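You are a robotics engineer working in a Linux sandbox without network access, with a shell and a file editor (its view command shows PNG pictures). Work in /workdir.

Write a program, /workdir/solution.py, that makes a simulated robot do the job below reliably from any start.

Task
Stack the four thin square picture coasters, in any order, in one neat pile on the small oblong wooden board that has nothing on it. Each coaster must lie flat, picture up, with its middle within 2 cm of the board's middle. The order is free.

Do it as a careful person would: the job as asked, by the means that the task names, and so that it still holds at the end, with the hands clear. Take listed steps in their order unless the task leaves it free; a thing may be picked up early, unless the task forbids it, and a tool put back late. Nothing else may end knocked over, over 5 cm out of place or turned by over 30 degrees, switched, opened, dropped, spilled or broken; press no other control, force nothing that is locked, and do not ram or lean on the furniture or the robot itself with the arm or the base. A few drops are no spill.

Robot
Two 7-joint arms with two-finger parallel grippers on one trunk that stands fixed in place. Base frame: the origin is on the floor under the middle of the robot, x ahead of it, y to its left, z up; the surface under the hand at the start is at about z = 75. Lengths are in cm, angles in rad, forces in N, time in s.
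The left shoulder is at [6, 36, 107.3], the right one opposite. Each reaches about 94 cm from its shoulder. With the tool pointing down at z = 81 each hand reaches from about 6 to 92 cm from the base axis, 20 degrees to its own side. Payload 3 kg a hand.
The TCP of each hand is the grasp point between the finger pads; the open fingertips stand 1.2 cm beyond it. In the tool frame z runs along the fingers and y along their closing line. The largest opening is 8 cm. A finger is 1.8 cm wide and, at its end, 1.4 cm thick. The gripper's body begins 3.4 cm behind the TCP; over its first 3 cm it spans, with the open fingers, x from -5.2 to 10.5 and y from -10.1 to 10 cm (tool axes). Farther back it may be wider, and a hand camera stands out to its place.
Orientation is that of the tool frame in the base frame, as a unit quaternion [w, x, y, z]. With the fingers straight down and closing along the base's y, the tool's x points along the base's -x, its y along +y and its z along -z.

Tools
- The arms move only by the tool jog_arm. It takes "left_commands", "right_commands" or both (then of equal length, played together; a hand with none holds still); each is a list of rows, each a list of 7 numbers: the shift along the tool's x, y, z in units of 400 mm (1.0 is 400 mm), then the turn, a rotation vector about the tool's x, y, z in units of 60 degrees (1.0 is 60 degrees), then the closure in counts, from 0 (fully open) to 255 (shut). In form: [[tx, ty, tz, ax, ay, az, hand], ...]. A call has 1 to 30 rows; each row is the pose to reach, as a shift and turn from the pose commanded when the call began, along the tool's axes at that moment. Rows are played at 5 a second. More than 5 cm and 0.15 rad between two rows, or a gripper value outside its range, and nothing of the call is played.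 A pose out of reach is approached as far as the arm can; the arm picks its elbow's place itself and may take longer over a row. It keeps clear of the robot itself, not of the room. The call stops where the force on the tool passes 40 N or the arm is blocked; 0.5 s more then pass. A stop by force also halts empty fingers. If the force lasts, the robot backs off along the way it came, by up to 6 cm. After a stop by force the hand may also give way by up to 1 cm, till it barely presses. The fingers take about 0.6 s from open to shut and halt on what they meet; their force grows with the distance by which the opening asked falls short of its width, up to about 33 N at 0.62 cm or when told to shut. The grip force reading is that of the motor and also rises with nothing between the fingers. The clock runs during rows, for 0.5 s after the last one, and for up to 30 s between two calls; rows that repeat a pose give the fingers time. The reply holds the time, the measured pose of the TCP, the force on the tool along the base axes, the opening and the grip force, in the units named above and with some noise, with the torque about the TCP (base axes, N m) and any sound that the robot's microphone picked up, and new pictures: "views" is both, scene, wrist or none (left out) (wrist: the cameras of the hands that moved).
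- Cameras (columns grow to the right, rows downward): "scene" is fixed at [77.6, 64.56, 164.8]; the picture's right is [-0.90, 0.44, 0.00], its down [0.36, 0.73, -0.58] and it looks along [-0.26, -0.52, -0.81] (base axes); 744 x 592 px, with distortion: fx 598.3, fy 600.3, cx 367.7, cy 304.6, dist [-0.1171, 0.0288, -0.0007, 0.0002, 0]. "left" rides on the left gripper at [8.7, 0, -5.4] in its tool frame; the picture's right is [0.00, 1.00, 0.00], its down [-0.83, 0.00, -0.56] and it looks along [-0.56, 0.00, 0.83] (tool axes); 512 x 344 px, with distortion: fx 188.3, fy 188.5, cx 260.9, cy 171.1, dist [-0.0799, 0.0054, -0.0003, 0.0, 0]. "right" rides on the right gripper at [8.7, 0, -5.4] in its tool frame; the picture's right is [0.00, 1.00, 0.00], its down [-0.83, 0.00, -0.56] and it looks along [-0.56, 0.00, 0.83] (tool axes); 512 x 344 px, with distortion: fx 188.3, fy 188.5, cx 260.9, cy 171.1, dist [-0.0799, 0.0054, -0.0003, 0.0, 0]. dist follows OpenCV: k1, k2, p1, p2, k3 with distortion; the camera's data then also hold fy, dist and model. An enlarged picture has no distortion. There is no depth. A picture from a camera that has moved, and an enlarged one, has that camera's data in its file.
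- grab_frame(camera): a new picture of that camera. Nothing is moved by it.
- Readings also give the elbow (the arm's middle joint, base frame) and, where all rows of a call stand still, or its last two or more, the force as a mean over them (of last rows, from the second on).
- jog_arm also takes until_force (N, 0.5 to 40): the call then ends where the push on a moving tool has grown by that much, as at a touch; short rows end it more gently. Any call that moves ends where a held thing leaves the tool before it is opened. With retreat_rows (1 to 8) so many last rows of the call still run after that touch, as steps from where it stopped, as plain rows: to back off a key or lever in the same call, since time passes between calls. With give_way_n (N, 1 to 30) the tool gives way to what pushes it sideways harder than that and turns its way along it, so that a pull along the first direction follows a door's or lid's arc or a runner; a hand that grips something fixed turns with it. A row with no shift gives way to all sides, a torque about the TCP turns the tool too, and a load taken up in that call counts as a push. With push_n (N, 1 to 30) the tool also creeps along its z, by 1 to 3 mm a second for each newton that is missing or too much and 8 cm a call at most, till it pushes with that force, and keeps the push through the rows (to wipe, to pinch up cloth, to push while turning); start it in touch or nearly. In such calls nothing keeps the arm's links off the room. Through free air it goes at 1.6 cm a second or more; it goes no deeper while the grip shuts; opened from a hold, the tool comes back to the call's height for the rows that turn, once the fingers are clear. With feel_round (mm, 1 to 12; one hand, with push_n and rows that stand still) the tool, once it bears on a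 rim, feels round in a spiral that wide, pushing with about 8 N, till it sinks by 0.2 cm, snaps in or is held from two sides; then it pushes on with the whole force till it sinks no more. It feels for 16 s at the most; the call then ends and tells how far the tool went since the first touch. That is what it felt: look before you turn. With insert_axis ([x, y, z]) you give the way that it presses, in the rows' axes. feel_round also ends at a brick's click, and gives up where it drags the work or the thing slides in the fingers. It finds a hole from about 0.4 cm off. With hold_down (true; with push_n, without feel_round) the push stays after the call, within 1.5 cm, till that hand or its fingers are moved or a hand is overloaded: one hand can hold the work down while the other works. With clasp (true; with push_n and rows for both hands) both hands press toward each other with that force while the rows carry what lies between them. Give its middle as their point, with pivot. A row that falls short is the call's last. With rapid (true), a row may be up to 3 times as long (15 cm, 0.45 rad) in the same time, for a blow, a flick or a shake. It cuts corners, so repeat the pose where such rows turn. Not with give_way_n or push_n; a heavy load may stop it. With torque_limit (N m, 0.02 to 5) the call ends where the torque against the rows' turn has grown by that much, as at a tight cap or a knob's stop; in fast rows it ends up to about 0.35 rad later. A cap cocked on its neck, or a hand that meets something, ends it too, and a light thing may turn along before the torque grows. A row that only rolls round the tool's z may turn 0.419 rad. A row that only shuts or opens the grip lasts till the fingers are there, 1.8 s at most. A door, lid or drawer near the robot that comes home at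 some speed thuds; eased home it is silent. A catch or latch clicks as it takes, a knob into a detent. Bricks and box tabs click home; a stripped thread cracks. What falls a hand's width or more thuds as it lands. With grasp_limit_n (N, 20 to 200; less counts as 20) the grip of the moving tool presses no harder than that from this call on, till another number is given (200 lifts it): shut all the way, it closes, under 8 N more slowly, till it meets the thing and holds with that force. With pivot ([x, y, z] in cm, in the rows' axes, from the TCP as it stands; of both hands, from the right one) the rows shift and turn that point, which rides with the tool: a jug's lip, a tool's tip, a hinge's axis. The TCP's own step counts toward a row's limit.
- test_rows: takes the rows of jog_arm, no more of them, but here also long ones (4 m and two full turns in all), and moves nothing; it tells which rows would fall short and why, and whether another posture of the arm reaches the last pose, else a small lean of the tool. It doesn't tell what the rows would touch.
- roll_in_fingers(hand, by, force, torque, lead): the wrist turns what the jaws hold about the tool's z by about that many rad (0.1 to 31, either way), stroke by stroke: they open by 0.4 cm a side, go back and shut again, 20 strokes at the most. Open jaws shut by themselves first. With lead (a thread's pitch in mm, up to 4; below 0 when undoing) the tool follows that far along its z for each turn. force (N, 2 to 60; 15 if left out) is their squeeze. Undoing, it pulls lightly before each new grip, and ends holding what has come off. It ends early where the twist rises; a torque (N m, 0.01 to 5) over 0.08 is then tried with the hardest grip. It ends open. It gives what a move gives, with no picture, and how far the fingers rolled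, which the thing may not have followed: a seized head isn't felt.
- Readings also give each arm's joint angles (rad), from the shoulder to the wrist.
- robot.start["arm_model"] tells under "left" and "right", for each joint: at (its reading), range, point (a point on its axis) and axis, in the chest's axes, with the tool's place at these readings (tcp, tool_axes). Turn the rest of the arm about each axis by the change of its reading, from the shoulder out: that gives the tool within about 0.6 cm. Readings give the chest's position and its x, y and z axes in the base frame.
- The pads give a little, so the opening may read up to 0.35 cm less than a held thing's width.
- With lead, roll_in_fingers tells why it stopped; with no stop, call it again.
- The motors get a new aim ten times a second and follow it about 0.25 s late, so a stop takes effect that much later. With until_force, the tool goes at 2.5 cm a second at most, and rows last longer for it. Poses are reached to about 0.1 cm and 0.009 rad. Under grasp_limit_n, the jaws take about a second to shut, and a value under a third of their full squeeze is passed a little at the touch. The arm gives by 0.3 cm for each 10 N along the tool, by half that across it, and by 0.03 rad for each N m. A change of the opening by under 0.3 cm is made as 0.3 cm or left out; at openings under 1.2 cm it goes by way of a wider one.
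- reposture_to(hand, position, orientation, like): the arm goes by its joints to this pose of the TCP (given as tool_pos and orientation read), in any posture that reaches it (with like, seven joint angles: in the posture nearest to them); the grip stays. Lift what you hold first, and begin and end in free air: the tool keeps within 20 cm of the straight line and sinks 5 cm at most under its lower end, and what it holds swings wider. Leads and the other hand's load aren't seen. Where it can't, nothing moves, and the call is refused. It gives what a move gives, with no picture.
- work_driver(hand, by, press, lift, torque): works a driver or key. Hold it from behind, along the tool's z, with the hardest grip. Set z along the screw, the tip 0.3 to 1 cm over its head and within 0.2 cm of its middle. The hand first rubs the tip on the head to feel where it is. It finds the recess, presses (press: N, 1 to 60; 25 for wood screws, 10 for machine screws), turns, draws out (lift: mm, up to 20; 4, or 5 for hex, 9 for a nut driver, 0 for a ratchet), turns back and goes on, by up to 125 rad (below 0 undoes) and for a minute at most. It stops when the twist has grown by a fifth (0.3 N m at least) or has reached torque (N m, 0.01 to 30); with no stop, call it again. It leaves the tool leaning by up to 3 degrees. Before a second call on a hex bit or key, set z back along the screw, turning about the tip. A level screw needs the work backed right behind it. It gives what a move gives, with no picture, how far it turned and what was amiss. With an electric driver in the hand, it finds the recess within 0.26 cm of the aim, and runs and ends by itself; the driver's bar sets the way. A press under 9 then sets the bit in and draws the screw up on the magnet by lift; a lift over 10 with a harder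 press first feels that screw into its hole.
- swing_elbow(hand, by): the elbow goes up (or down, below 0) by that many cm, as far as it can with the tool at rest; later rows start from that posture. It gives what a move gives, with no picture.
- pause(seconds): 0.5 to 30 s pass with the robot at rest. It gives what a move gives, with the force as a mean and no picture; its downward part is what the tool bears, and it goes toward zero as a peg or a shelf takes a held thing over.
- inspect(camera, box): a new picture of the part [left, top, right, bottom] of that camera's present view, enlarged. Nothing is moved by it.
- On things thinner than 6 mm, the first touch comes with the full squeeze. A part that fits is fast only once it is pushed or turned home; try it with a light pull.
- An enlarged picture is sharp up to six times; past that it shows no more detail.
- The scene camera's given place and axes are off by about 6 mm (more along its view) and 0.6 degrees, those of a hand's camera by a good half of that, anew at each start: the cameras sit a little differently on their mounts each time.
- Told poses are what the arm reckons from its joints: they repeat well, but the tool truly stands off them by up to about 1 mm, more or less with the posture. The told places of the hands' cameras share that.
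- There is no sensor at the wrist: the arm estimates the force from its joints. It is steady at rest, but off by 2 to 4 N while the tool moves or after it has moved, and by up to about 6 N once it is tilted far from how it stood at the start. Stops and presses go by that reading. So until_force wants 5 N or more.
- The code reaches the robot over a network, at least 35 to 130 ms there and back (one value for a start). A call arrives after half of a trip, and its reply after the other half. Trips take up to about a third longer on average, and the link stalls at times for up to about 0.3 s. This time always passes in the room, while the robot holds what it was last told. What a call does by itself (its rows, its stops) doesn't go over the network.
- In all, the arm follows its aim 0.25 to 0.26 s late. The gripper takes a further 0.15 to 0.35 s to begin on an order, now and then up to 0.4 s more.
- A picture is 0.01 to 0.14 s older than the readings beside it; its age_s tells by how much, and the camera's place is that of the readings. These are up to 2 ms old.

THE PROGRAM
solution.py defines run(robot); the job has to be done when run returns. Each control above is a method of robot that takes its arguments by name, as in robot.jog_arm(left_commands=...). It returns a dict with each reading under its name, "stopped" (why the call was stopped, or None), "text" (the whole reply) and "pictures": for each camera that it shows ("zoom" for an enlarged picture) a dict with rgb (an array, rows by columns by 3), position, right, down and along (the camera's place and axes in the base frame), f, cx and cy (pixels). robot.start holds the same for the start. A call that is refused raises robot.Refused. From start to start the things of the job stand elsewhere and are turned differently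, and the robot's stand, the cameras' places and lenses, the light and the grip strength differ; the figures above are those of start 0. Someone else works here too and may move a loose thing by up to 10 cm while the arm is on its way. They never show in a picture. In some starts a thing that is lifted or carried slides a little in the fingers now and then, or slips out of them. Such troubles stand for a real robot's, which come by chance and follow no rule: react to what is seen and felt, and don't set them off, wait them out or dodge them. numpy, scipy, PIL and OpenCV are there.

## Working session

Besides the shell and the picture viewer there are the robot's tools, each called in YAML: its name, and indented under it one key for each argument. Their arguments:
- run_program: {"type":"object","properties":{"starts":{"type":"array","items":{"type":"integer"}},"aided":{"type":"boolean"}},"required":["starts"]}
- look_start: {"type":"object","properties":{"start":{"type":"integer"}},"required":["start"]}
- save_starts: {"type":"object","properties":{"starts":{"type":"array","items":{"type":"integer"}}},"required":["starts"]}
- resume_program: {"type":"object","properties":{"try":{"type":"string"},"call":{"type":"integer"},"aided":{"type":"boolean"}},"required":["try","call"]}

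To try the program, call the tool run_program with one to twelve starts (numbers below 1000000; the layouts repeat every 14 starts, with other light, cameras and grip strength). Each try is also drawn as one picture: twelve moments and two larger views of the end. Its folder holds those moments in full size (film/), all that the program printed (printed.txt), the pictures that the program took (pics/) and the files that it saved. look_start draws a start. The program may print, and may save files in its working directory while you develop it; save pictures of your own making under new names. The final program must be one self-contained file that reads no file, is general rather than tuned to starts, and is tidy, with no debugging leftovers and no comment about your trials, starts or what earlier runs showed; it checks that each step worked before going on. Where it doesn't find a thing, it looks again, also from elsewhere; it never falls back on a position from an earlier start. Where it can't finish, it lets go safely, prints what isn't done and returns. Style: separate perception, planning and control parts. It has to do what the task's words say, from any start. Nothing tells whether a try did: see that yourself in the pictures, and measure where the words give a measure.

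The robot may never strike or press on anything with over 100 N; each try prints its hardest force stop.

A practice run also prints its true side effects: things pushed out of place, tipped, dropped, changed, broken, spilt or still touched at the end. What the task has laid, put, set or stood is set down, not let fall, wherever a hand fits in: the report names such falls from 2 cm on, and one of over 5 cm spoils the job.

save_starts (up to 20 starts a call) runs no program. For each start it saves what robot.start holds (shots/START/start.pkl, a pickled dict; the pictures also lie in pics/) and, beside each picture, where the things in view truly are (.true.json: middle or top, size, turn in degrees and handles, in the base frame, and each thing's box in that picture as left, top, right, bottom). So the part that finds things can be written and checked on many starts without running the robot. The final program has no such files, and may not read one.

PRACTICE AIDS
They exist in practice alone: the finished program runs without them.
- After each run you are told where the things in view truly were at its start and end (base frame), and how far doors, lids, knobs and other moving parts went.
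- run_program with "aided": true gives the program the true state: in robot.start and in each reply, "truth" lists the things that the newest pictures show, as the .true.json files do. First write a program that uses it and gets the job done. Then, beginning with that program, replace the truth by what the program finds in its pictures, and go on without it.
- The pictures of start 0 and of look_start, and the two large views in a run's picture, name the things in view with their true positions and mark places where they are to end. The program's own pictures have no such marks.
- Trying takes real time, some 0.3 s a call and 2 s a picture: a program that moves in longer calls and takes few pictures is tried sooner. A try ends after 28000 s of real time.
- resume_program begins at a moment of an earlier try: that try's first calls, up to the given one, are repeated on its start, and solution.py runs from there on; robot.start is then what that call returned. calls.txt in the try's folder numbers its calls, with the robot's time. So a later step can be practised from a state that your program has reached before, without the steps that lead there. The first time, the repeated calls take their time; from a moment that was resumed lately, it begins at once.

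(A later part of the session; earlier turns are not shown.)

```bash
cd /workdir; cut -c1-230 runs/010_start0/log.txt
```

```text
[  0   0.0] SURVEY 3 views
[  1   2.0] NOTE jog_arm None ["left joints allow a turn about the tool's z of: [4.887, -2.793]", "right joints allow a turn about the tool's z of: [2.793, -4.887]"]
[  2   8.8] NOTE jog_arm None ["left joints allow a turn about the tool's z of: [1.222, -5.061]", "right joints allow a turn about the tool's z of: [5.061, -1.222]"]
[  3  11.2] NOTE jog_arm None ["left joints allow a turn about the tool's z of: [1.047, -5.411]", "right joints allow a turn about the tool's z of: [5.411, -0.873]"]
[  4  16.1] NOTE jog_arm None ["left joints allow a turn about the tool's z of: [1.92, -3.665]", "right joints allow a turn about the tool's z of: [3.665, -1.92]"]
[  6  23.6]   find_slabs 10 views [19.00 11.00 1.20] 75.00 [[ 26. -66.] [106.  66.]] -> [S([59.24  4.55] -78 z75.00 s0.99)] 
[  6  23.6]   find_slabs 10 views [9.50 9.50 0.50] 75.00 -> [S([ 56.45 -13.63] -29 z75.00 s0.96) S([71.73 29.72] -19 z75.00 s0.96) S([ 79.75 -17.67] -4 z75.00 s0.92) S([54.75 44.52] -10 z75.00 s0.86)] 
[  6  23.6]   update 10 views -> None board S([59.24  4.55] -78 z75.00 s0.99) loose [S([ 56.45 -13.63] -29 z75.00 s0.96) S([71.73 29.72] -19 z75.00 s0.96) S([ 79.75 -17.67] -4 z75.00 s0.92) S([54.75 44.52] -10 z75.00 s0.86)] pile 
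[  7  23.6] STACK S([ 56.45 -13.63] -29 z75.00 s0.96) Clasp([ 56.45 -13.63] -29 lean 0 back 1.4)
[  8  34.5] NOTE jog_arm None ["left joints allow a turn about the tool's z of: [2.793, -3.84]", "right joints allow a turn about the tool's z of: [2.793, -3.665]"]
[  8  34.5]   find_slabs 2 views [9.50 9.50 0.50] 75.00 [[ 43.45 -26.63] [ 69.45  -0.63]] -> [S([ 56.42 -13.6 ] -29 z75.00 s0.98)] 
[  9  36.0] NOTE jog_arm None ["left joints allow a turn about the tool's z of: [2.793, -3.84]", "right joints allow a turn about the tool's z of: [3.316, -3.665]"]
[  9  36.0]   find_slabs 2 views [9.50 9.50 0.50] 75.00 [[ 43.42 -26.6 ] [ 69.42  -0.6 ]] -> [S([ 56.39 -13.54] -29 z75.00 s0.96)] 
[ 10  37.2] NOTE jog_arm None ["left joints allow a turn about the tool's z of: [2.793, -3.84]", "right joints allow a turn about the tool's z of: [3.316, -3.665]"]
[ 11  39.6] NOTE jog_arm None ["left joints allow a turn about the tool's z of: [2.793, -3.84]", "right joints allow a turn about the tool's z of: [3.316, -3.665]"]
[ 11  39.6]   feel_table 75.00 -> None lag [ 0.01 -0.01  0.28] [-0.02 -0.04  0.25]
[ 12  41.8] NOTE jog_arm None ["left joints allow a turn about the tool's z of: [2.793, -3.665]", "right joints allow a turn about the tool's z of: [2.967, -3.665]"]
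[ 12  41.8]   close 75.00 -> None lag [ 0.22  0.35 -0.02] [-0.11 -0.26 -0.04]
[ 13  46.9] NOTE jog_arm None ["left joints allow a turn about the tool's z of: [3.491, -3.316]", "right joints allow a turn about the tool's z of: [3.665, -2.967]"]
[ 13  46.9]   carry [59.24  4.55] 0.22 77.60 both -> None lag [-0.01  0.34 -0.11] [ 0.21 -0.36 -0.03]
[ 13  46.9]   find_slabs 3 views [19.00 11.00 1.20] 75.00 [[46.24 -8.45] [72.24 17.55]] -> [] 
[ 14  48.7] NOTE jog_arm None ["left joints allow a turn about the tool's z of: [3.491, -3.316]", "right joints allow a turn about the tool's z of: [3.665, -2.967]"]
[ 15  51.7] NOTE jog_arm None ["left joints allow a turn about the tool's z of: [3.316, -2.967]", "right joints allow a turn about the tool's z of: [3.84, -2.967]"]
[ 15  51.7]   stack raised the coaster is not on the middle of the board 
[ 15  51.7] PRINT Setback: the coaster is not on the middle of the board
[ 16  55.3] NOTE jog_arm None ["left joints allow a turn about the tool's z of: [2.793, -3.491]", "right joints allow a turn about the tool's z of: [3.491, -2.793]"]
[ 16  55.3]   find_slabs 3 views [19.00 11.00 1.20] 75.00 [[46.24 -8.45] [72.24 17.55]] -> [] 
[ 16  55.3]   find_slabs 3 views [9.50 9.50 0.50] 75.00 -> [S([71.71 29.71] -20 z75.00 s0.97) S([54.77 44.52] -9 z75.00 s0.92) S([ 79.76 -17.69] -3 z75.00 s0.91)] 
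[ 16  55.3]   update 3 views -> None board S([59.24  4.55] -78 z75.00 s0.99) loose [S([71.71 29.71] -20 z75.00 s0.97) S([54.77 44.52] -9 z75.00 s0.92) S([ 79.76 -17.69] -3 z75.00 s0.91)] pile []
[ 16  55.3] SURVEY []
[ 17  60.4] NOTE jog_arm None ["left joints allow a turn about the tool's z of: [4.887, -1.571]", "right joints allow a turn about the tool's z of: [1.571, -4.887]"]
[ 18  67.0] NOTE jog_arm None ["left joints allow a turn about the tool's z of: [1.745, -4.363]", "right joints allow a turn about the tool's z of: [4.363, -1.745]"]
[ 19  69.3] NOTE jog_arm None ["left joints allow a turn about the tool's z of: [1.396, -4.712]", "right joints allow a turn about the tool's z of: [4.712, -1.396]"]
[ 20  74.1] NOTE jog_arm None ["left joints allow a turn about the tool's z of: [2.793, -3.491]", "right joints allow a turn about the tool's z of: [3.491, -2.793]"]
[ 20  74.1]   find_slabs 7 views [19.00 11.00 1.20] 75.00 [[46.24 -8.45] [72.24 17.55]] -> [] 
[ 20  74.1]   find_slabs 7 views [9.50 9.50 0.50] 75.00 -> [S([71.73 29.74] -19 z75.00 s0.96) S([ 79.82 -17.74] -4 z75.00 s0.91) S([54.76 44.53] -10 z75.00 s0.85)] 
[ 20  74.1]   update 7 views -> None board S([59.24  4.55] -78 z75.00 s0.99) loose [S([71.73 29.74] -19 z75.00 s0.96) S([ 79.82 -17.74] -4 z75.00 s0.91) S([54.76 44.53] -10 z75.00 s0.85)] pile []
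[ 21  82.4] NOTE jog_arm None ["left joints allow a turn about the tool's z of: [4.363, -2.094]", "right joints allow a turn about the tool's z of: [2.094, -4.363]"]
[ 22  84.8] NOTE jog_arm None ["left joints allow a turn about the tool's z of: [4.538, -1.92]", "right joints allow a turn about the tool's z of: [1.92, -4.538]"]
[ 23  91.4] NOTE jog_arm None ["left joints allow a turn about the tool's z of: [1.92, -3.84]", "right joints allow a turn about the tool's z of: [3.84, -1.92]"]
[ 24  92.4] NOTE jog_arm None ["left joints allow a turn about the tool's z of: [1.92, -3.84]", "right joints allow a turn about the tool's z of: [3.84, -1.92]"]
[ 25  94.8] NOTE jog_arm None ["left joints allow a turn about the tool's z of: [1.222, -5.061]", "right joints allow a turn about the tool's z of: [5.061, -1.222]"]
[ 26  99.6] NOTE jog_arm None ["left joints allow a turn about the tool's z of: [2.793, -3.491]", "right joints allow a turn about the tool's z of: [3.491, -2.793]"]
[ 26  99.6]   find_slabs 18 views [19.00 11.00 1.20] 75.00 [[46.24 -8.45] [72.24 17.55]] -> [] 
[ 26  99.6]   find_slabs 18 views [9.50 9.50 0.50] 75.00 -> [S([71.71 29.69] -19 z75.00 s0.98) S([ 79.79 -17.75] -4 z75.00 s0.93) S([54.75 44.47] -10 z75.00 s0.87)] 
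[ 26  99.6]   update 18 views -> None board S([59.24  4.55] -78 z75.00 s0.99) loose [S([71.71 29.69] -19 z75.00 s0.98) S([ 79.79 -17.75] -4 z75.00 s0.93) S([54.75 44.47] -10 z75.00 s0.87)] pile []
[ 27  99.6] SLIDE S([ 79.79 -17.75] -4 z75.00 s0.93) Slide(right [-14.14 -14.14 135.  ] spot [0. 0.] shift [-7.  5.])
[ 28 111.1] NOTE jog_arm None ["right joints allow a turn about the tool's z of: [3.665, -2.094]"]
[ 28 111.1]   find_slabs 1 views [9.50 9.50 0.50] 75.00 [[ 66.79 -30.75] [ 92.79  -4.75]] -> [S([ 79.47 -17.66] -3 z75.00 s0.86)] 
[ 29 112.6] NOTE jog_arm None ["right joints allow a turn about the tool's z of: [3.665, -2.094]"]
[ 29 112.6]   find_slabs 1 views [9.50 9.50 0.50] 75.00 [[ 66.47 -30.66] [ 92.47  -4.66]] -> [S([ 79.37 -17.61] -3 z75.00 s0.88)] 
[ 30 115.4] NOTE jog_arm None ["right joints allow a turn about the tool's z of: [4.363, -2.094]"]
[ 31 122.0] NOTE jog_arm None ["right joints allow a turn about the tool's z of: [3.316, -2.269]"]
[ 32 123.5] NOTE jog_arm None ["right joints allow a turn about the tool's z of: [3.316, -2.443]"]
[ 33 125.7] NOTE jog_arm None ["right joints allow a turn about the tool's z of: [3.491, -2.269]"]
[ 33 125.7]   find_slabs 1 views [9.50 9.50 0.50] 75.00 [[ 59.37 -25.61] [ 85.37   0.39]] -> [S([ 75.39 -15.25] -2 z75.00 s0.88)] 
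[ 34 125.7] SLIDE S([ 75.39 -15.25] -2 z75.00 s0.93) Slide(right [-14.14 -14.14 135.  ] spot [0. 0.] shift [-3.  2.])
[ 35 127.7] NOTE jog_arm None ["right joints allow a turn about the tool's z of: [4.363, -2.269]"]
[ 36 129.1] NOTE jog_arm None ["right joints allow a turn about the tool's z of: [3.491, -2.269]"]
[ 36 129.1]   find_slabs 1 views [9.50 9.50 0.50] 75.00 [[ 62.39 -28.25] [ 88.39  -2.25]] -> [S([ 75.2  -15.18] -2 z75.00 s0.88)] 
[ 37 131.9] NOTE jog_arm None ["right joints allow a turn about the tool's z of: [3.491, -2.269]"]
[ 38 135.5] NOTE jog_arm None ["right joints allow a turn about the tool's z of: [3.316, -2.269]"]
[ 39 137.6] NOTE jog_arm None ["right joints allow a turn about the tool's z of: [3.491, -2.269]"]
[ 39 137.6]   find_slabs 1 views [9.50 9.50 0.50] 75.00 [[ 59.2  -26.18] [ 85.2   -0.18]] -> [S([ 72.39 -13.15] -2 z75.00 s0.79)] 
[ 40 141.3] NOTE jog_arm None ["right joints allow a turn about the tool's z of: [3.491, -2.793]"]
[ 41 141.3] STACK S([ 72.39 -13.15] -2 z75.00 s0.93) Clasp([ 72.39 -13.15] -2 lean 10 back 3.0)
[ 42 145.9] NOTE jog_arm None ["left joints allow a turn about the tool's z of: [3.142, -3.491]", "right joints allow a turn about the tool's z of: [4.014, -2.967]"]
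[ 42 145.9]   find_slabs 2 views [9.50 9.50 0.50] 75.00 [[ 59.39 -26.15] [ 85.39  -0.15]] -> [S([ 72.48 -13.15] -2 z75.00 s0.92)] 
[ 43 147.4] NOTE jog_arm None ["left joints allow a turn about the tool's z of: [3.142, -3.316]", "right joints allow a turn about the tool's z of: [3.84, -2.967]"]
[ 43 147.4]   find_slabs 2 views [9.50 9.50 0.50] 75.00 [[ 59.48 -26.15] [ 85.48  -0.15]] -> [S([ 72.5 -13.2] -4 z75.00 s0.92)] 
[ 44 148.4] NOTE jog_arm None ["left joints allow a turn about the tool's z of: [2.967, -3.316]", "right joints allow a turn about the tool's z of: [3.665, -2.967]"]
[ 45 150.8] NOTE jog_arm None ["left joints allow a turn about the tool's z of: [2.967, -3.316]", "right joints allow a turn about the tool's z of: [3.665, -3.142]"]
[ 45 150.8]   feel_table 75.00 -> None lag [-0.02  0.02  0.25] [ 0.01 -0.03  0.22]
[ 46 153.0] NOTE jog_arm None ["left joints allow a turn about the tool's z of: [2.967, -3.316]", "right joints allow a turn about the tool's z of: [3.316, -3.142]"]
[ 46 153.0]   close 75.00 -> None lag [ 0.19  0.32 -0.07] [ 0.03 -0.35 -0.  ]
[ 47 159.0] NOTE jog_arm None ["left joints allow a turn about the tool's z of: [3.665, -3.491]", "right joints allow a turn about the tool's z of: [3.665, -3.142]"]
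[ 47 159.0]   carry [59.24  4.55] 0.22 77.60 both -> None lag [ 0.07  0.34 -0.07] [ 0.17 -0.3  -0.04]
[ 47 159.0]   find_slabs 3 views [19.00 11.00 1.20] 75.00 [[46.24 -8.45] [72.24 17.55]] -> [] 
[ 48 160.8] NOTE jog_arm None ["left joints allow a turn about the tool's z of: [3.665, -3.491]", "right joints allow a turn about the tool's z of: [3.665, -3.142]"]
[ 49 163.7] NOTE jog_arm None ["left joints allow a turn about the tool's z of: [3.491, -2.793]", "right joints allow a turn about the tool's z of: [4.014, -3.142]"]
[ 49 163.7]   stack raised the coaster is not on the middle of the board 
[ 49 163.7] PRINT Setback: the coaster is not on the middle of the board
[ 50 167.3] NOTE jog_arm None ["left joints allow a turn about the tool's z of: [2.793, -3.491]", "right joints allow a turn about the tool's z of: [3.491, -2.793]"]
[ 50 167.3]   find_slabs 3 views [19.00 11.00 1.20] 75.00 [[46.24 -8.45] [72.24 17.55]] -> [] 
[ 50 167.3]   find_slabs 3 views [9.50 9.50 0.50] 75.00 -> [S([71.7  29.69] -19 z75.00 s0.98) S([54.76 44.47] -9 z75.00 s0.92) S([59.62  3.26] 11 z75.00 s0.72)] 
[ 50 167.3]   update 3 views -> None board S([59.24  4.55] -78 z75.00 s0.99) loose [S([71.7  29.69] -19 z75.00 s0.98) S([54.76 44.47] -9 z75.00 s0.92)] pile []
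[ 50 167.3] SURVEY []
[ 51 172.4] NOTE jog_arm None ["left joints allow a turn about the tool's z of: [4.887, -1.571]", "right joints allow a turn about the tool's z of: [1.571, -4.887]"]
[ 52 179.0] NOTE jog_arm None ["left joints allow a turn about the tool's z of: [1.745, -4.363]", "right joints allow a turn about the tool's z of: [4.363, -1.745]"]
[ 53 181.3] NOTE jog_arm None ["left joints allow a turn about the tool's z of: [1.396, -4.712]", "right joints allow a turn about the tool's z of: [4.712, -1.396]"]
[ 54 186.1] NOTE jog_arm None ["left joints allow a turn about the tool's z of: [2.793, -3.491]", "right joints allow a turn about the tool's z of: [3.491, -2.793]"]
[ 55 187.6]   find_slabs 7 views [19.00 11.00 1.20] 75.00 [[46.24 -8.45] [72.24 17.55]] -> [] 
[ 55 187.6]   find_slabs 7 views [9.50 9.50 0.50] 75.00 -> [S([71.7  29.75] -19 z75.00 s0.93) S([54.71 44.56] -10 z75.00 s0.85)] 
[ 55 187.6]   update 7 views -> None board S([59.24  4.55] -78 z75.00 s0.99) loose [S([71.7  29.75] -19 z75.00 s0.93) S([54.71 44.56] -10 z75.00 s0.85)] pile []
[ 56 195.7] NOTE jog_arm None ["left joints allow a turn about the tool's z of: [4.363, -2.094]", "right joints allow a turn about the tool's z of: [2.094, -4.363]"]
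[ 57 198.2] NOTE jog_arm None ["left joints allow a turn about the tool's z of: [4.538, -1.92]", "right joints allow a turn about the tool's z of: [1.92, -4.538]"]
[ 58 204.8] NOTE jog_arm None ["left joints allow a turn about the tool's z of: [1.92, -3.84]", "right joints allow a turn about the tool's z of: [3.84, -1.92]"]
[ 59 205.8] NOTE jog_arm None ["left joints allow a turn about the tool's z of: [1.92, -3.84]", "right joints allow a turn about the tool's z of: [3.84, -1.92]"]
[ 60 208.2] NOTE jog_arm None ["left joints allow a turn about the tool's z of: [1.222, -5.061]", "right joints allow a turn about the tool's z of: [5.061, -1.222]"]
[ 61 213.0] NOTE jog_arm None ["left joints allow a turn about the tool's z of: [2.793, -3.491]", "right joints allow a turn about the tool's z of: [3.491, -2.793]"]
[ 61 213.0]   find_slabs 18 views [19.00 11.00 1.20] 75.00 [[46.24 -8.45] [72.24 17.55]] -> [] 
[ 61 213.0]   find_slabs 18 views [9.50 9.50 0.50] 75.00 -> [S([71.72 29.65] -19 z75.00 s0.97) S([54.79 44.45] -10 z75.00 s0.85)] 
[ 61 213.0]   update 18 views -> None board S([59.24  4.55] -78 z75.00 s0.99) loose [S([71.72 29.65] -19 z75.00 s0.97) S([54.79 44.45] -10 z75.00 s0.85)] pile []
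[ 62 213.0] SLIDE S([71.72 29.65] -19 z75.00 s0.97) Slide(left [ 20.   0. -90.] spot [0. 0.] shift [-8. -5.])
[ 63 223.3] NOTE jog_arm None ["left joints allow a turn about the tool's z of: [2.793, -3.142]"]
[ 63 223.3]   find_slabs 1 views [9.50 9.50 0.50] 75.00 [[58.72 16.65] [84.72 42.65]] -> [S([71.86 29.76] -19 z75.00 s0.80)] 
[ 64 224.8] NOTE jog_arm None ["left joints allow a turn about the tool's z of: [2.793, -2.967]"]
[ 64 224.8]   find_slabs 1 views [9.50 9.50 0.50] 75.00 [[58.86 16.76] [84.86 42.76]] -> [S([71.85 29.69] -19 z75.00 s0.75)] 
[ 65 227.7] NOTE jog_arm None ["left joints allow a turn about the tool's z of: [2.793, -2.967]"]
[ 66 234.3] NOTE jog_arm None ["left joints allow a turn about the tool's z of: [2.967, -2.793]"]
[ 67 236.4] NOTE jog_arm None ["left joints allow a turn about the tool's z of: [3.142, -3.84]"]
[ 68 238.6] NOTE jog_arm None ["left joints allow a turn about the tool's z of: [2.967, -2.967]"]
[ 68 238.6]   find_slabs 1 views [9.50 9.50 0.50] 75.00 [[50.85 11.69] [76.85 37.69]] -> [S([64.29 25.04] -19 z75.00 s0.85)] 
< truncated lines 115-151 >
...75.00 -> None lag [0.14 0.46 0.02] [ 0.02 -0.25 -0.06]
[ 91 323.8] NOTE jog_arm None ["left joints allow a turn about the tool's z of: [3.491, -3.316]", "right joints allow a turn about the tool's z of: [3.665, -2.967]"]
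[ 91 323.8]   carry [59.24  4.55] 0.22 77.60 both -> None lag [ 0.02  0.34 -0.02] [ 0.18 -0.36 -0.08]
[ 91 323.8]   find_slabs 3 views [19.00 11.00 1.20] 75.00 [[46.24 -8.45] [72.24 17.55]] -> [] 
[ 92 325.6] NOTE jog_arm None ["left joints allow a turn about the tool's z of: [3.491, -3.316]", "right joints allow a turn about the tool's z of: [3.665, -2.967]"]
[ 93 328.6] NOTE jog_arm None ["left joints allow a turn about the tool's z of: [3.491, -2.967]", "right joints allow a turn about the tool's z of: [4.014, -2.967]"]
[ 93 328.6]   stack raised the coaster is not on the middle of the board 
[ 93 328.6] PRINT Setback: the coaster is not on the middle of the board
[ 94 332.3] NOTE jog_arm None ["left joints allow a turn about the tool's z of: [2.793, -3.491]", "right joints allow a turn about the tool's z of: [3.491, -2.793]"]
[ 94 332.3]   find_slabs 3 views [19.00 11.00 1.20] 75.00 [[46.24 -8.45] [72.24 17.55]] -> [] 
[ 94 332.3]   find_slabs 3 views [9.50 9.50 0.50] 75.00 -> [S([54.74 44.4 ] -9 z75.00 s0.93) S([61.14  3.3 ] 22 z75.00 s0.65)] 
[ 94 332.3]   update 3 views -> None board S([59.24  4.55] -78 z75.00 s0.99) loose [S([54.74 44.4 ] -9 z75.00 s0.93)] pile []
[ 94 332.3] SURVEY []
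[ 95 337.4] NOTE jog_arm None ["left joints allow a turn about the tool's z of: [4.887, -1.571]", "right joints allow a turn about the tool's z of: [1.571, -4.887]"]
[ 96 344.0] NOTE jog_arm None ["left joints allow a turn about the tool's z of: [1.745, -4.363]", "right joints allow a turn about the tool's z of: [4.363, -1.745]"]
[ 97 346.2] NOTE jog_arm None ["left joints allow a turn about the tool's z of: [1.396, -4.712]", "right joints allow a turn about the tool's z of: [4.712, -1.396]"]
[ 98 351.0] NOTE jog_arm None ["left joints allow a turn about the tool's z of: [2.793, -3.491]", "right joints allow a turn about the tool's z of: [3.491, -2.793]"]
[ 98 351.0]   find_slabs 7 views [19.00 11.00 1.20] 75.00 [[46.24 -8.45] [72.24 17.55]] -> [] 
[ 98 351.0]   find_slabs 7 views [9.50 9.50 0.50] 75.00 -> [S([54.73 44.5 ] -10 z75.00 s0.84)] 
[ 98 351.0]   update 7 views -> None board S([59.24  4.55] -78 z75.00 s0.99) loose [S([54.73 44.5 ] -10 z75.00 s0.84)] pile []
[ 99 358.9] NOTE jog_arm None ["left joints allow a turn about the tool's z of: [4.363, -2.094]", "right joints allow a turn about the tool's z of: [2.094, -4.363]"]
[100 361.3] NOTE jog_arm None ["left joints allow a turn about the tool's z of: [4.538, -1.92]", "right joints allow a turn about the tool's z of: [1.92, -4.538]"]
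[101 367.9] NOTE jog_arm None ["left joints allow a turn about the tool's z of: [1.92, -3.84]", "right joints allow a turn about the tool's z of: [3.84, -1.92]"]
[102 368.9] NOTE jog_arm None ["left joints allow a turn about the tool's z of: [1.92, -3.84]", "right joints allow a turn about the tool's z of: [3.84, -1.92]"]
[103 371.3] NOTE jog_arm None ["left joints allow a turn about the tool's z of: [1.222, -5.061]", "right joints allow a turn about the tool's z of: [5.061, -1.222]"]
[104 376.1] NOTE jog_arm None ["left joints allow a turn about the tool's z of: [2.793, -3.491]", "right joints allow a turn about the tool's z of: [3.491, -2.793]"]
[104 376.1]   find_slabs 18 views [19.00 11.00 1.20] 75.00 [[46.24 -8.45] [72.24 17.55]] -> [] 
[104 376.1]   find_slabs 18 views [9.50 9.50 0.50] 75.00 -> [S([54.79 44.4 ] -10 z75.00 s0.85)] 
[104 376.1]   update 18 views -> None board S([59.24  4.55] -78 z75.00 s0.99) loose [S([54.79 44.4 ] -10 z75.00 s0.85)] pile []
[105 376.1] SLIDE S([54.79 44.4 ] -10 z75.00 s0.85) Slide(left [ 20.   0. -90.] spot [0.28 1.64] shift [  0. -16.])
[106 385.1] NOTE jog_arm None ["left joints allow a turn about the tool's z of: [2.793, -3.142]"]
[106 385.1]   find_slabs 1 views [9.50 9.50 0.50] 75.00 [[41.79 31.4 ] [67.79 57.4 ]] -> [S([54.87 44.44] -10 z75.00 s0.78)] 
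[107 386.6] NOTE jog_arm None ["left joints allow a turn about the tool's z of: [2.793, -2.793]"]
[107 386.6]   find_slabs 1 views [9.50 9.50 0.50] 75.00 [[41.87 31.44] [67.87 57.44]] -> [S([54.95 44.35] -10 z75.00 s0.74)] 
[108 389.4] NOTE jog_arm None ["left joints allow a turn about the tool's z of: [2.967, -2.793]"]
[109 396.0] NOTE jog_arm None ["left joints allow a turn about the tool's z of: [2.967, -2.618]"]
[110 402.6] NOTE jog_arm None ["left joints allow a turn about the tool's z of: [3.142, -2.618]"]
[111 404.2] NOTE jog_arm None ["left joints allow a turn about the tool's z of: [3.142, -2.618]"]
[112 406.5] NOTE jog_arm None ["left joints allow a turn about the tool's z of: [3.142, -2.793]"]
[112 406.5]   find_slabs 1 views [9.50 9.50 0.50] 75.00 [[41.95 15.35] [67.95 41.35]] -> [S([55.36 28.7 ] -10 z75.00 s0.87)] 
[113 406.5] SLIDE S([55.36 28.7 ] -10 z75.00 s0.85) Slide(left [ 20.   0. -90.] spot [0. 0.] shift [ 0. -3.])
[114 407.8] NOTE jog_arm None ["left joints allow a turn about the tool's z of: [3.142, -2.793]"]
[115 409.1] NOTE jog_arm None ["left joints allow a turn about the tool's z of: [3.142, -2.618]"]
[115 409.1]   find_slabs 1 views [9.50 9.50 0.50] 75.00 [[42.36 15.7 ] [68.36 41.7 ]] -> [S([55.44 28.68] -10 z75.00 s0.74)] 
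[116 412.0] NOTE jog_arm None ["left joints allow a turn about the tool's z of: [3.142, -2.618]"]
[117 413.2] NOTE jog_arm stopped in row 4 (left hand): the force on the tool passed its limit at 40 N (the readings are from after the stop); the commanded pose is now the measured one ["left joints allow a turn about the tool's z
[117 413.2]   slide raised a move ended early: stopped in row 4 (left hand): the force on the tool passed its limit at 40 N (the readings are from after the stop); the commanded pose is now the measured one 
[117 413.2] PRINT Setback: a move ended early: stopped in row 4 (left hand): the force on the tool passed its limit at 40 N (the readings are from after the stop); the commanded pose is now the measured one
[118 416.4] NOTE jog_arm None ["left joints allow a turn about the tool's z of: [2.793, -3.491]", "right joints allow a turn about the tool's z of: [3.491, -2.793]"]
[118 416.4]   find_slabs 3 views [19.00 11.00 1.20] 75.00 [[46.24 -8.45] [72.24 17.55]] -> [] 
[118 416.4]   find_slabs 3 views [9.50 9.50 0.50] 75.00 -> [S([55.34 28.46] -10 z75.00 s0.98) S([59.25  2.99] 10 z75.00 s0.59)] 
[118 416.4]   update 3 views -> None board S([59.24  4.55] -78 z75.00 s0.99) loose [S([55.34 28.46] -10 z75.00 s0.98)] pile []
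[118 416.4] SURVEY []
[119 421.5] NOTE jog_arm None ["left joints allow a turn about the tool's z of: [4.887, -1.571]", "right joints allow a turn about the tool's z of: [1.571, -4.887]"]
[120 428.1] NOTE jog_arm None ["left joints allow a turn about the tool's z of: [1.745, -4.363]", "right joints allow a turn about the tool's z of: [4.363, -1.745]"]
[121 430.3] NOTE jog_arm None ["left joints allow a turn about the tool's z of: [1.396, -4.712]", "right joints allow a turn about the tool's z of: [4.712, -1.396]"]
[122 435.1] NOTE jog_arm None ["left joints allow a turn about the tool's z of: [2.793, -3.491]", "right joints allow a turn about the tool's z of: [3.491, -2.793]"]
[122 435.1]   find_slabs 7 views [19.00 11.00 1.20] 75.00 [[46.24 -8.45] [72.24 17.55]] -> [] 
[122 435.1]   find_slabs 7 views [9.50 9.50 0.50] 75.00 -> [S([55.29 28.46] -10 z75.00 s0.93)] 
[122 435.1]   update 7 views -> None board S([59.24  4.55] -78 z75.00 s0.99) loose [S([55.29 28.46] -10 z75.00 s0.93)] pile []
[123 442.4] NOTE jog_arm None ["left joints allow a turn about the tool's z of: [4.363, -2.094]", "right joints allow a turn about the tool's z of: [2.094, -4.363]"]
[124 444.9] NOTE jog_arm None ["left joints allow a turn about the tool's z of: [4.538, -1.92]", "right joints allow a turn about the tool's z of: [1.92, -4.538]"]
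[125 451.6] NOTE jog_arm None ["left joints allow a turn about the tool's z of: [1.92, -3.84]", "right joints allow a turn about the tool's z of: [3.84, -1.92]"]
[126 452.5] NOTE jog_arm None ["left joints allow a turn about the tool's z of: [1.92, -3.84]", "right joints allow a turn about the tool's z of: [3.84, -1.92]"]
[127 454.9] NOTE jog_arm None ["left joints allow a turn about the tool's z of: [1.222, -5.061]", "right joints allow a turn about the tool's z of: [5.061, -1.222]"]
[128 459.8] NOTE jog_arm None ["left joints allow a turn about the tool's z of: [2.793, -3.491]", "right joints allow a turn about the tool's z of: [3.491, -2.793]"]
[128 459.8]   find_slabs 18 views [19.00 11.00 1.20] 75.00 [[46.24 -8.45] [72.24 17.55]] -> [] 
[128 459.8]   find_slabs 18 views [9.50 9.50 0.50] 75.00 -> [S([55.27 28.49] -10 z75.00 s0.94)] 
[128 459.8]   update 18 views -> None board S([59.24  4.55] -78 z75.00 s0.99) loose [S([55.27 28.49] -10 z75.00 s0.94)] pile []
[129 459.8] SLIDE S([55.27 28.49] -10 z75.00 s0.94) Slide(left [ 20.   0. -90.] spot [0. 0.] shift [ 0. -3.])
[130 468.1] NOTE jog_arm None ["left joints allow a turn about the tool's z of: [3.142, -2.793]"]
[130 468.1]   find_slabs 1 views [9.50 9.50 0.50] 75.00 [[42.27 15.49] [68.27 41.49]] -> [S([55.36 28.65] -10 z75.00 s0.88)] 
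[131 469.5] NOTE jog_arm None ["left joints allow a turn about the tool's z of: [3.142, -2.793]"]
[131 469.5]   find_slabs 1 views [9.50 9.50 0.50] 75.00 [[42.36 15.65] [68.36 41.65]] -> [S([55.41 28.62] -10 z75.00 s0.78)] 
[132 472.4] NOTE jog_arm None ["left joints allow a turn about the tool's z of: [3.142, -2.618]"]
[133 475.6] NOTE jog_arm None ["left joints allow a turn about the tool's z of: [3.142, -2.618]"]
[134 477.8] NOTE jog_arm None ["left joints allow a turn about the tool's z of: [3.142, -2.793]"]
[134 477.8]   find_slabs 1 views [9.50 9.50 0.50] 75.00 [[42.41 12.62] [68.41 38.62]] -> [S([55.43 25.72] -10 z75.00 s0.91)] 
[135 480.4] NOTE jog_arm None ["left joints allow a turn about the tool's z of: [2.793, -3.491]"]
[136 480.4] STACK S([55.43 25.72] -10 z75.00 s0.94) Clasp([55.43 25.72] -10 lean 0 back 1.4)
[137 485.8] NOTE jog_arm None ["left joints allow a turn about the tool's z of: [2.618, -3.84]", "right joints allow a turn about the tool's z of: [2.967, -3.665]"]
[137 485.8]   find_slabs 2 views [9.50 9.50 0.50] 75.00 [[42.43 12.72] [68.43 38.72]] -> [S([55.35 25.71] -11 z75.00 s0.90)] 
[138 487.3] NOTE jog_arm None ["left joints allow a turn about the tool's z of: [2.618, -3.84]", "right joints allow a turn about the tool's z of: [2.967, -3.665]"]
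[138 487.3]   find_slabs 2 views [9.50 9.50 0.50] 75.00 [[42.35 12.71] [68.35 38.71]] -> [S([55.29 25.79] -11 z75.00 s0.82)] 
[139 488.5] NOTE jog_arm None ["left joints allow a turn about the tool's z of: [2.618, -3.84]", "right joints allow a turn about the tool's z of: [2.967, -3.491]"]
[140 490.9] NOTE jog_arm None ["left joints allow a turn about the tool's z of: [2.618, -3.84]", "right joints allow a turn about the tool's z of: [2.967, -3.491]"]
[140 490.9]   feel_table 75.00 -> None lag [0.08 0.1  0.27] [-0.06 -0.02  0.26]
[141 493.0] NOTE jog_arm None ["left joints allow a turn about the tool's z of: [2.793, -3.665]", "right joints allow a turn about the tool's z of: [2.967, -3.491]"]
[141 493.0]   close 75.00 -> None lag [0.13 0.4  0.01] [-0.03 -0.3  -0.09]
[142 498.8] NOTE jog_arm None ["left joints allow a turn about the tool's z of: [3.491, -3.316]", "right joints allow a turn about the tool's z of: [3.665, -2.967]"]
[142 498.8]   carry [59.24  4.55] 0.22 77.60 both -> None lag [ 0.09  0.35 -0.12] [ 0.1  -0.38 -0.05]
[142 498.8]   find_slabs 3 views [19.00 11.00 1.20] 75.00 [[46.24 -8.45] [72.24 17.55]] -> [] 
[143 500.8] NOTE jog_arm None ["left joints allow a turn about the tool's z of: [3.491, -3.316]", "right joints allow a turn about the tool's z of: [3.665, -2.967]"]
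[144 503.8] NOTE jog_arm None ["left joints allow a turn about the tool's z of: [3.316, -2.967]", "right joints allow a turn about the tool's z of: [3.84, -2.967]"]
[144 503.8]   stack raised the coaster is not on the middle of the board 
[144 503.8] PRINT Setback: the coaster is not on the middle of the board
[145 507.4] NOTE jog_arm None ["left joints allow a turn about the tool's z of: [2.793, -3.491]", "right joints allow a turn about the tool's z of: [3.491, -2.793]"]
[145 507.4]   find_slabs 3 views [19.00 11.00 1.20] 75.00 [[46.24 -8.45] [72.24 17.55]] -> [] 
[145 507.4]   find_slabs 3 views [9.50 9.50 0.50] 75.00 -> [S([61.16 -6.25] 16 z75.00 s0.81) S([59.13  2.89] 15 z75.00 s0.70)] 
[145 507.4]   update 3 views -> None board S([59.24  4.55] -78 z75.00 s0.99) loose [] pile []
[145 507.4] SURVEY []
[146 512.4] NOTE jog_arm None ["left joints allow a turn about the tool's z of: [4.887, -1.571]", "right joints allow a turn about the tool's z of: [1.571, -4.887]"]
[147 519.8] NOTE jog_arm None ["left joints allow a turn about the tool's z of: [1.745, -4.363]", "right joints allow a turn about the tool's z of: [4.363, -1.745]"]
[148 522.0] NOTE jog_arm None ["left joints allow a turn about the tool's z of: [1.396, -4.712]", "right joints allow a turn about the tool's z of: [4.712, -1.396]"]
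[149 526.8] NOTE jog_arm None ["left joints allow a turn about the tool's z of: [2.793, -3.491]", "right joints allow a turn about the tool's z of: [3.491, -2.793]"]
[150 528.9]   find_slabs 7 views [19.00 11.00 1.20] 75.00 [[46.24 -8.45] [72.24 17.55]] -> [] 
[150 528.9]   find_slabs 7 views [9.50 9.50 0.50] 75.00 -> [S([61.23 -5.58] 15 z75.00 s0.68)] 
[150 528.9]   update 7 views -> None board S([59.24  4.55] -78 z75.00 s0.99) loose [] pile []
[151 536.6] NOTE jog_arm None ["left joints allow a turn about the tool's z of: [4.363, -2.094]", "right joints allow a turn about the tool's z of: [2.094, -4.363]"]
[152 539.0] NOTE jog_arm None ["left joints allow a turn about the tool's z of: [4.538, -1.92]", "right joints allow a turn about the tool's z of: [1.92, -4.538]"]
[153 545.6] NOTE jog_arm None ["left joints allow a turn about the tool's z of: [1.92, -3.84]", "right joints allow a turn about the tool's z of: [3.84, -1.92]"]
[154 546.6] NOTE jog_arm None ["left joints allow a turn about the tool's z of: [1.92, -3.84]", "right joints allow a turn about the tool's z of: [3.84, -1.92]"]
[155 549.0] NOTE jog_arm None ["left joints allow a turn about the tool's z of: [1.222, -5.061]", "right joints allow a turn about the tool's z of: [5.061, -1.222]"]
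[156 553.8] NOTE jog_arm None ["left joints allow a turn about the tool's z of: [2.793, -3.491]", "right joints allow a turn about the tool's z of: [3.491, -2.793]"]
[156 553.8]   find_slabs 18 views [19.00 11.00 1.20] 75.00 [[46.24 -8.45] [72.24 17.55]] -> [] 
[156 553.8]   find_slabs 18 views [9.50 9.50 0.50] 75.00 -> [S([61.37 -5.98] 13 z75.00 s0.73)] 
[156 553.8]   update 18 views -> None board S([59.24  4.55] -78 z75.00 s0.99) loose [] pile []
[156 553.8] PRINT 0 of 4 coasters are stacked
[156 553.8] real 1655 s, cpu 81 s
```

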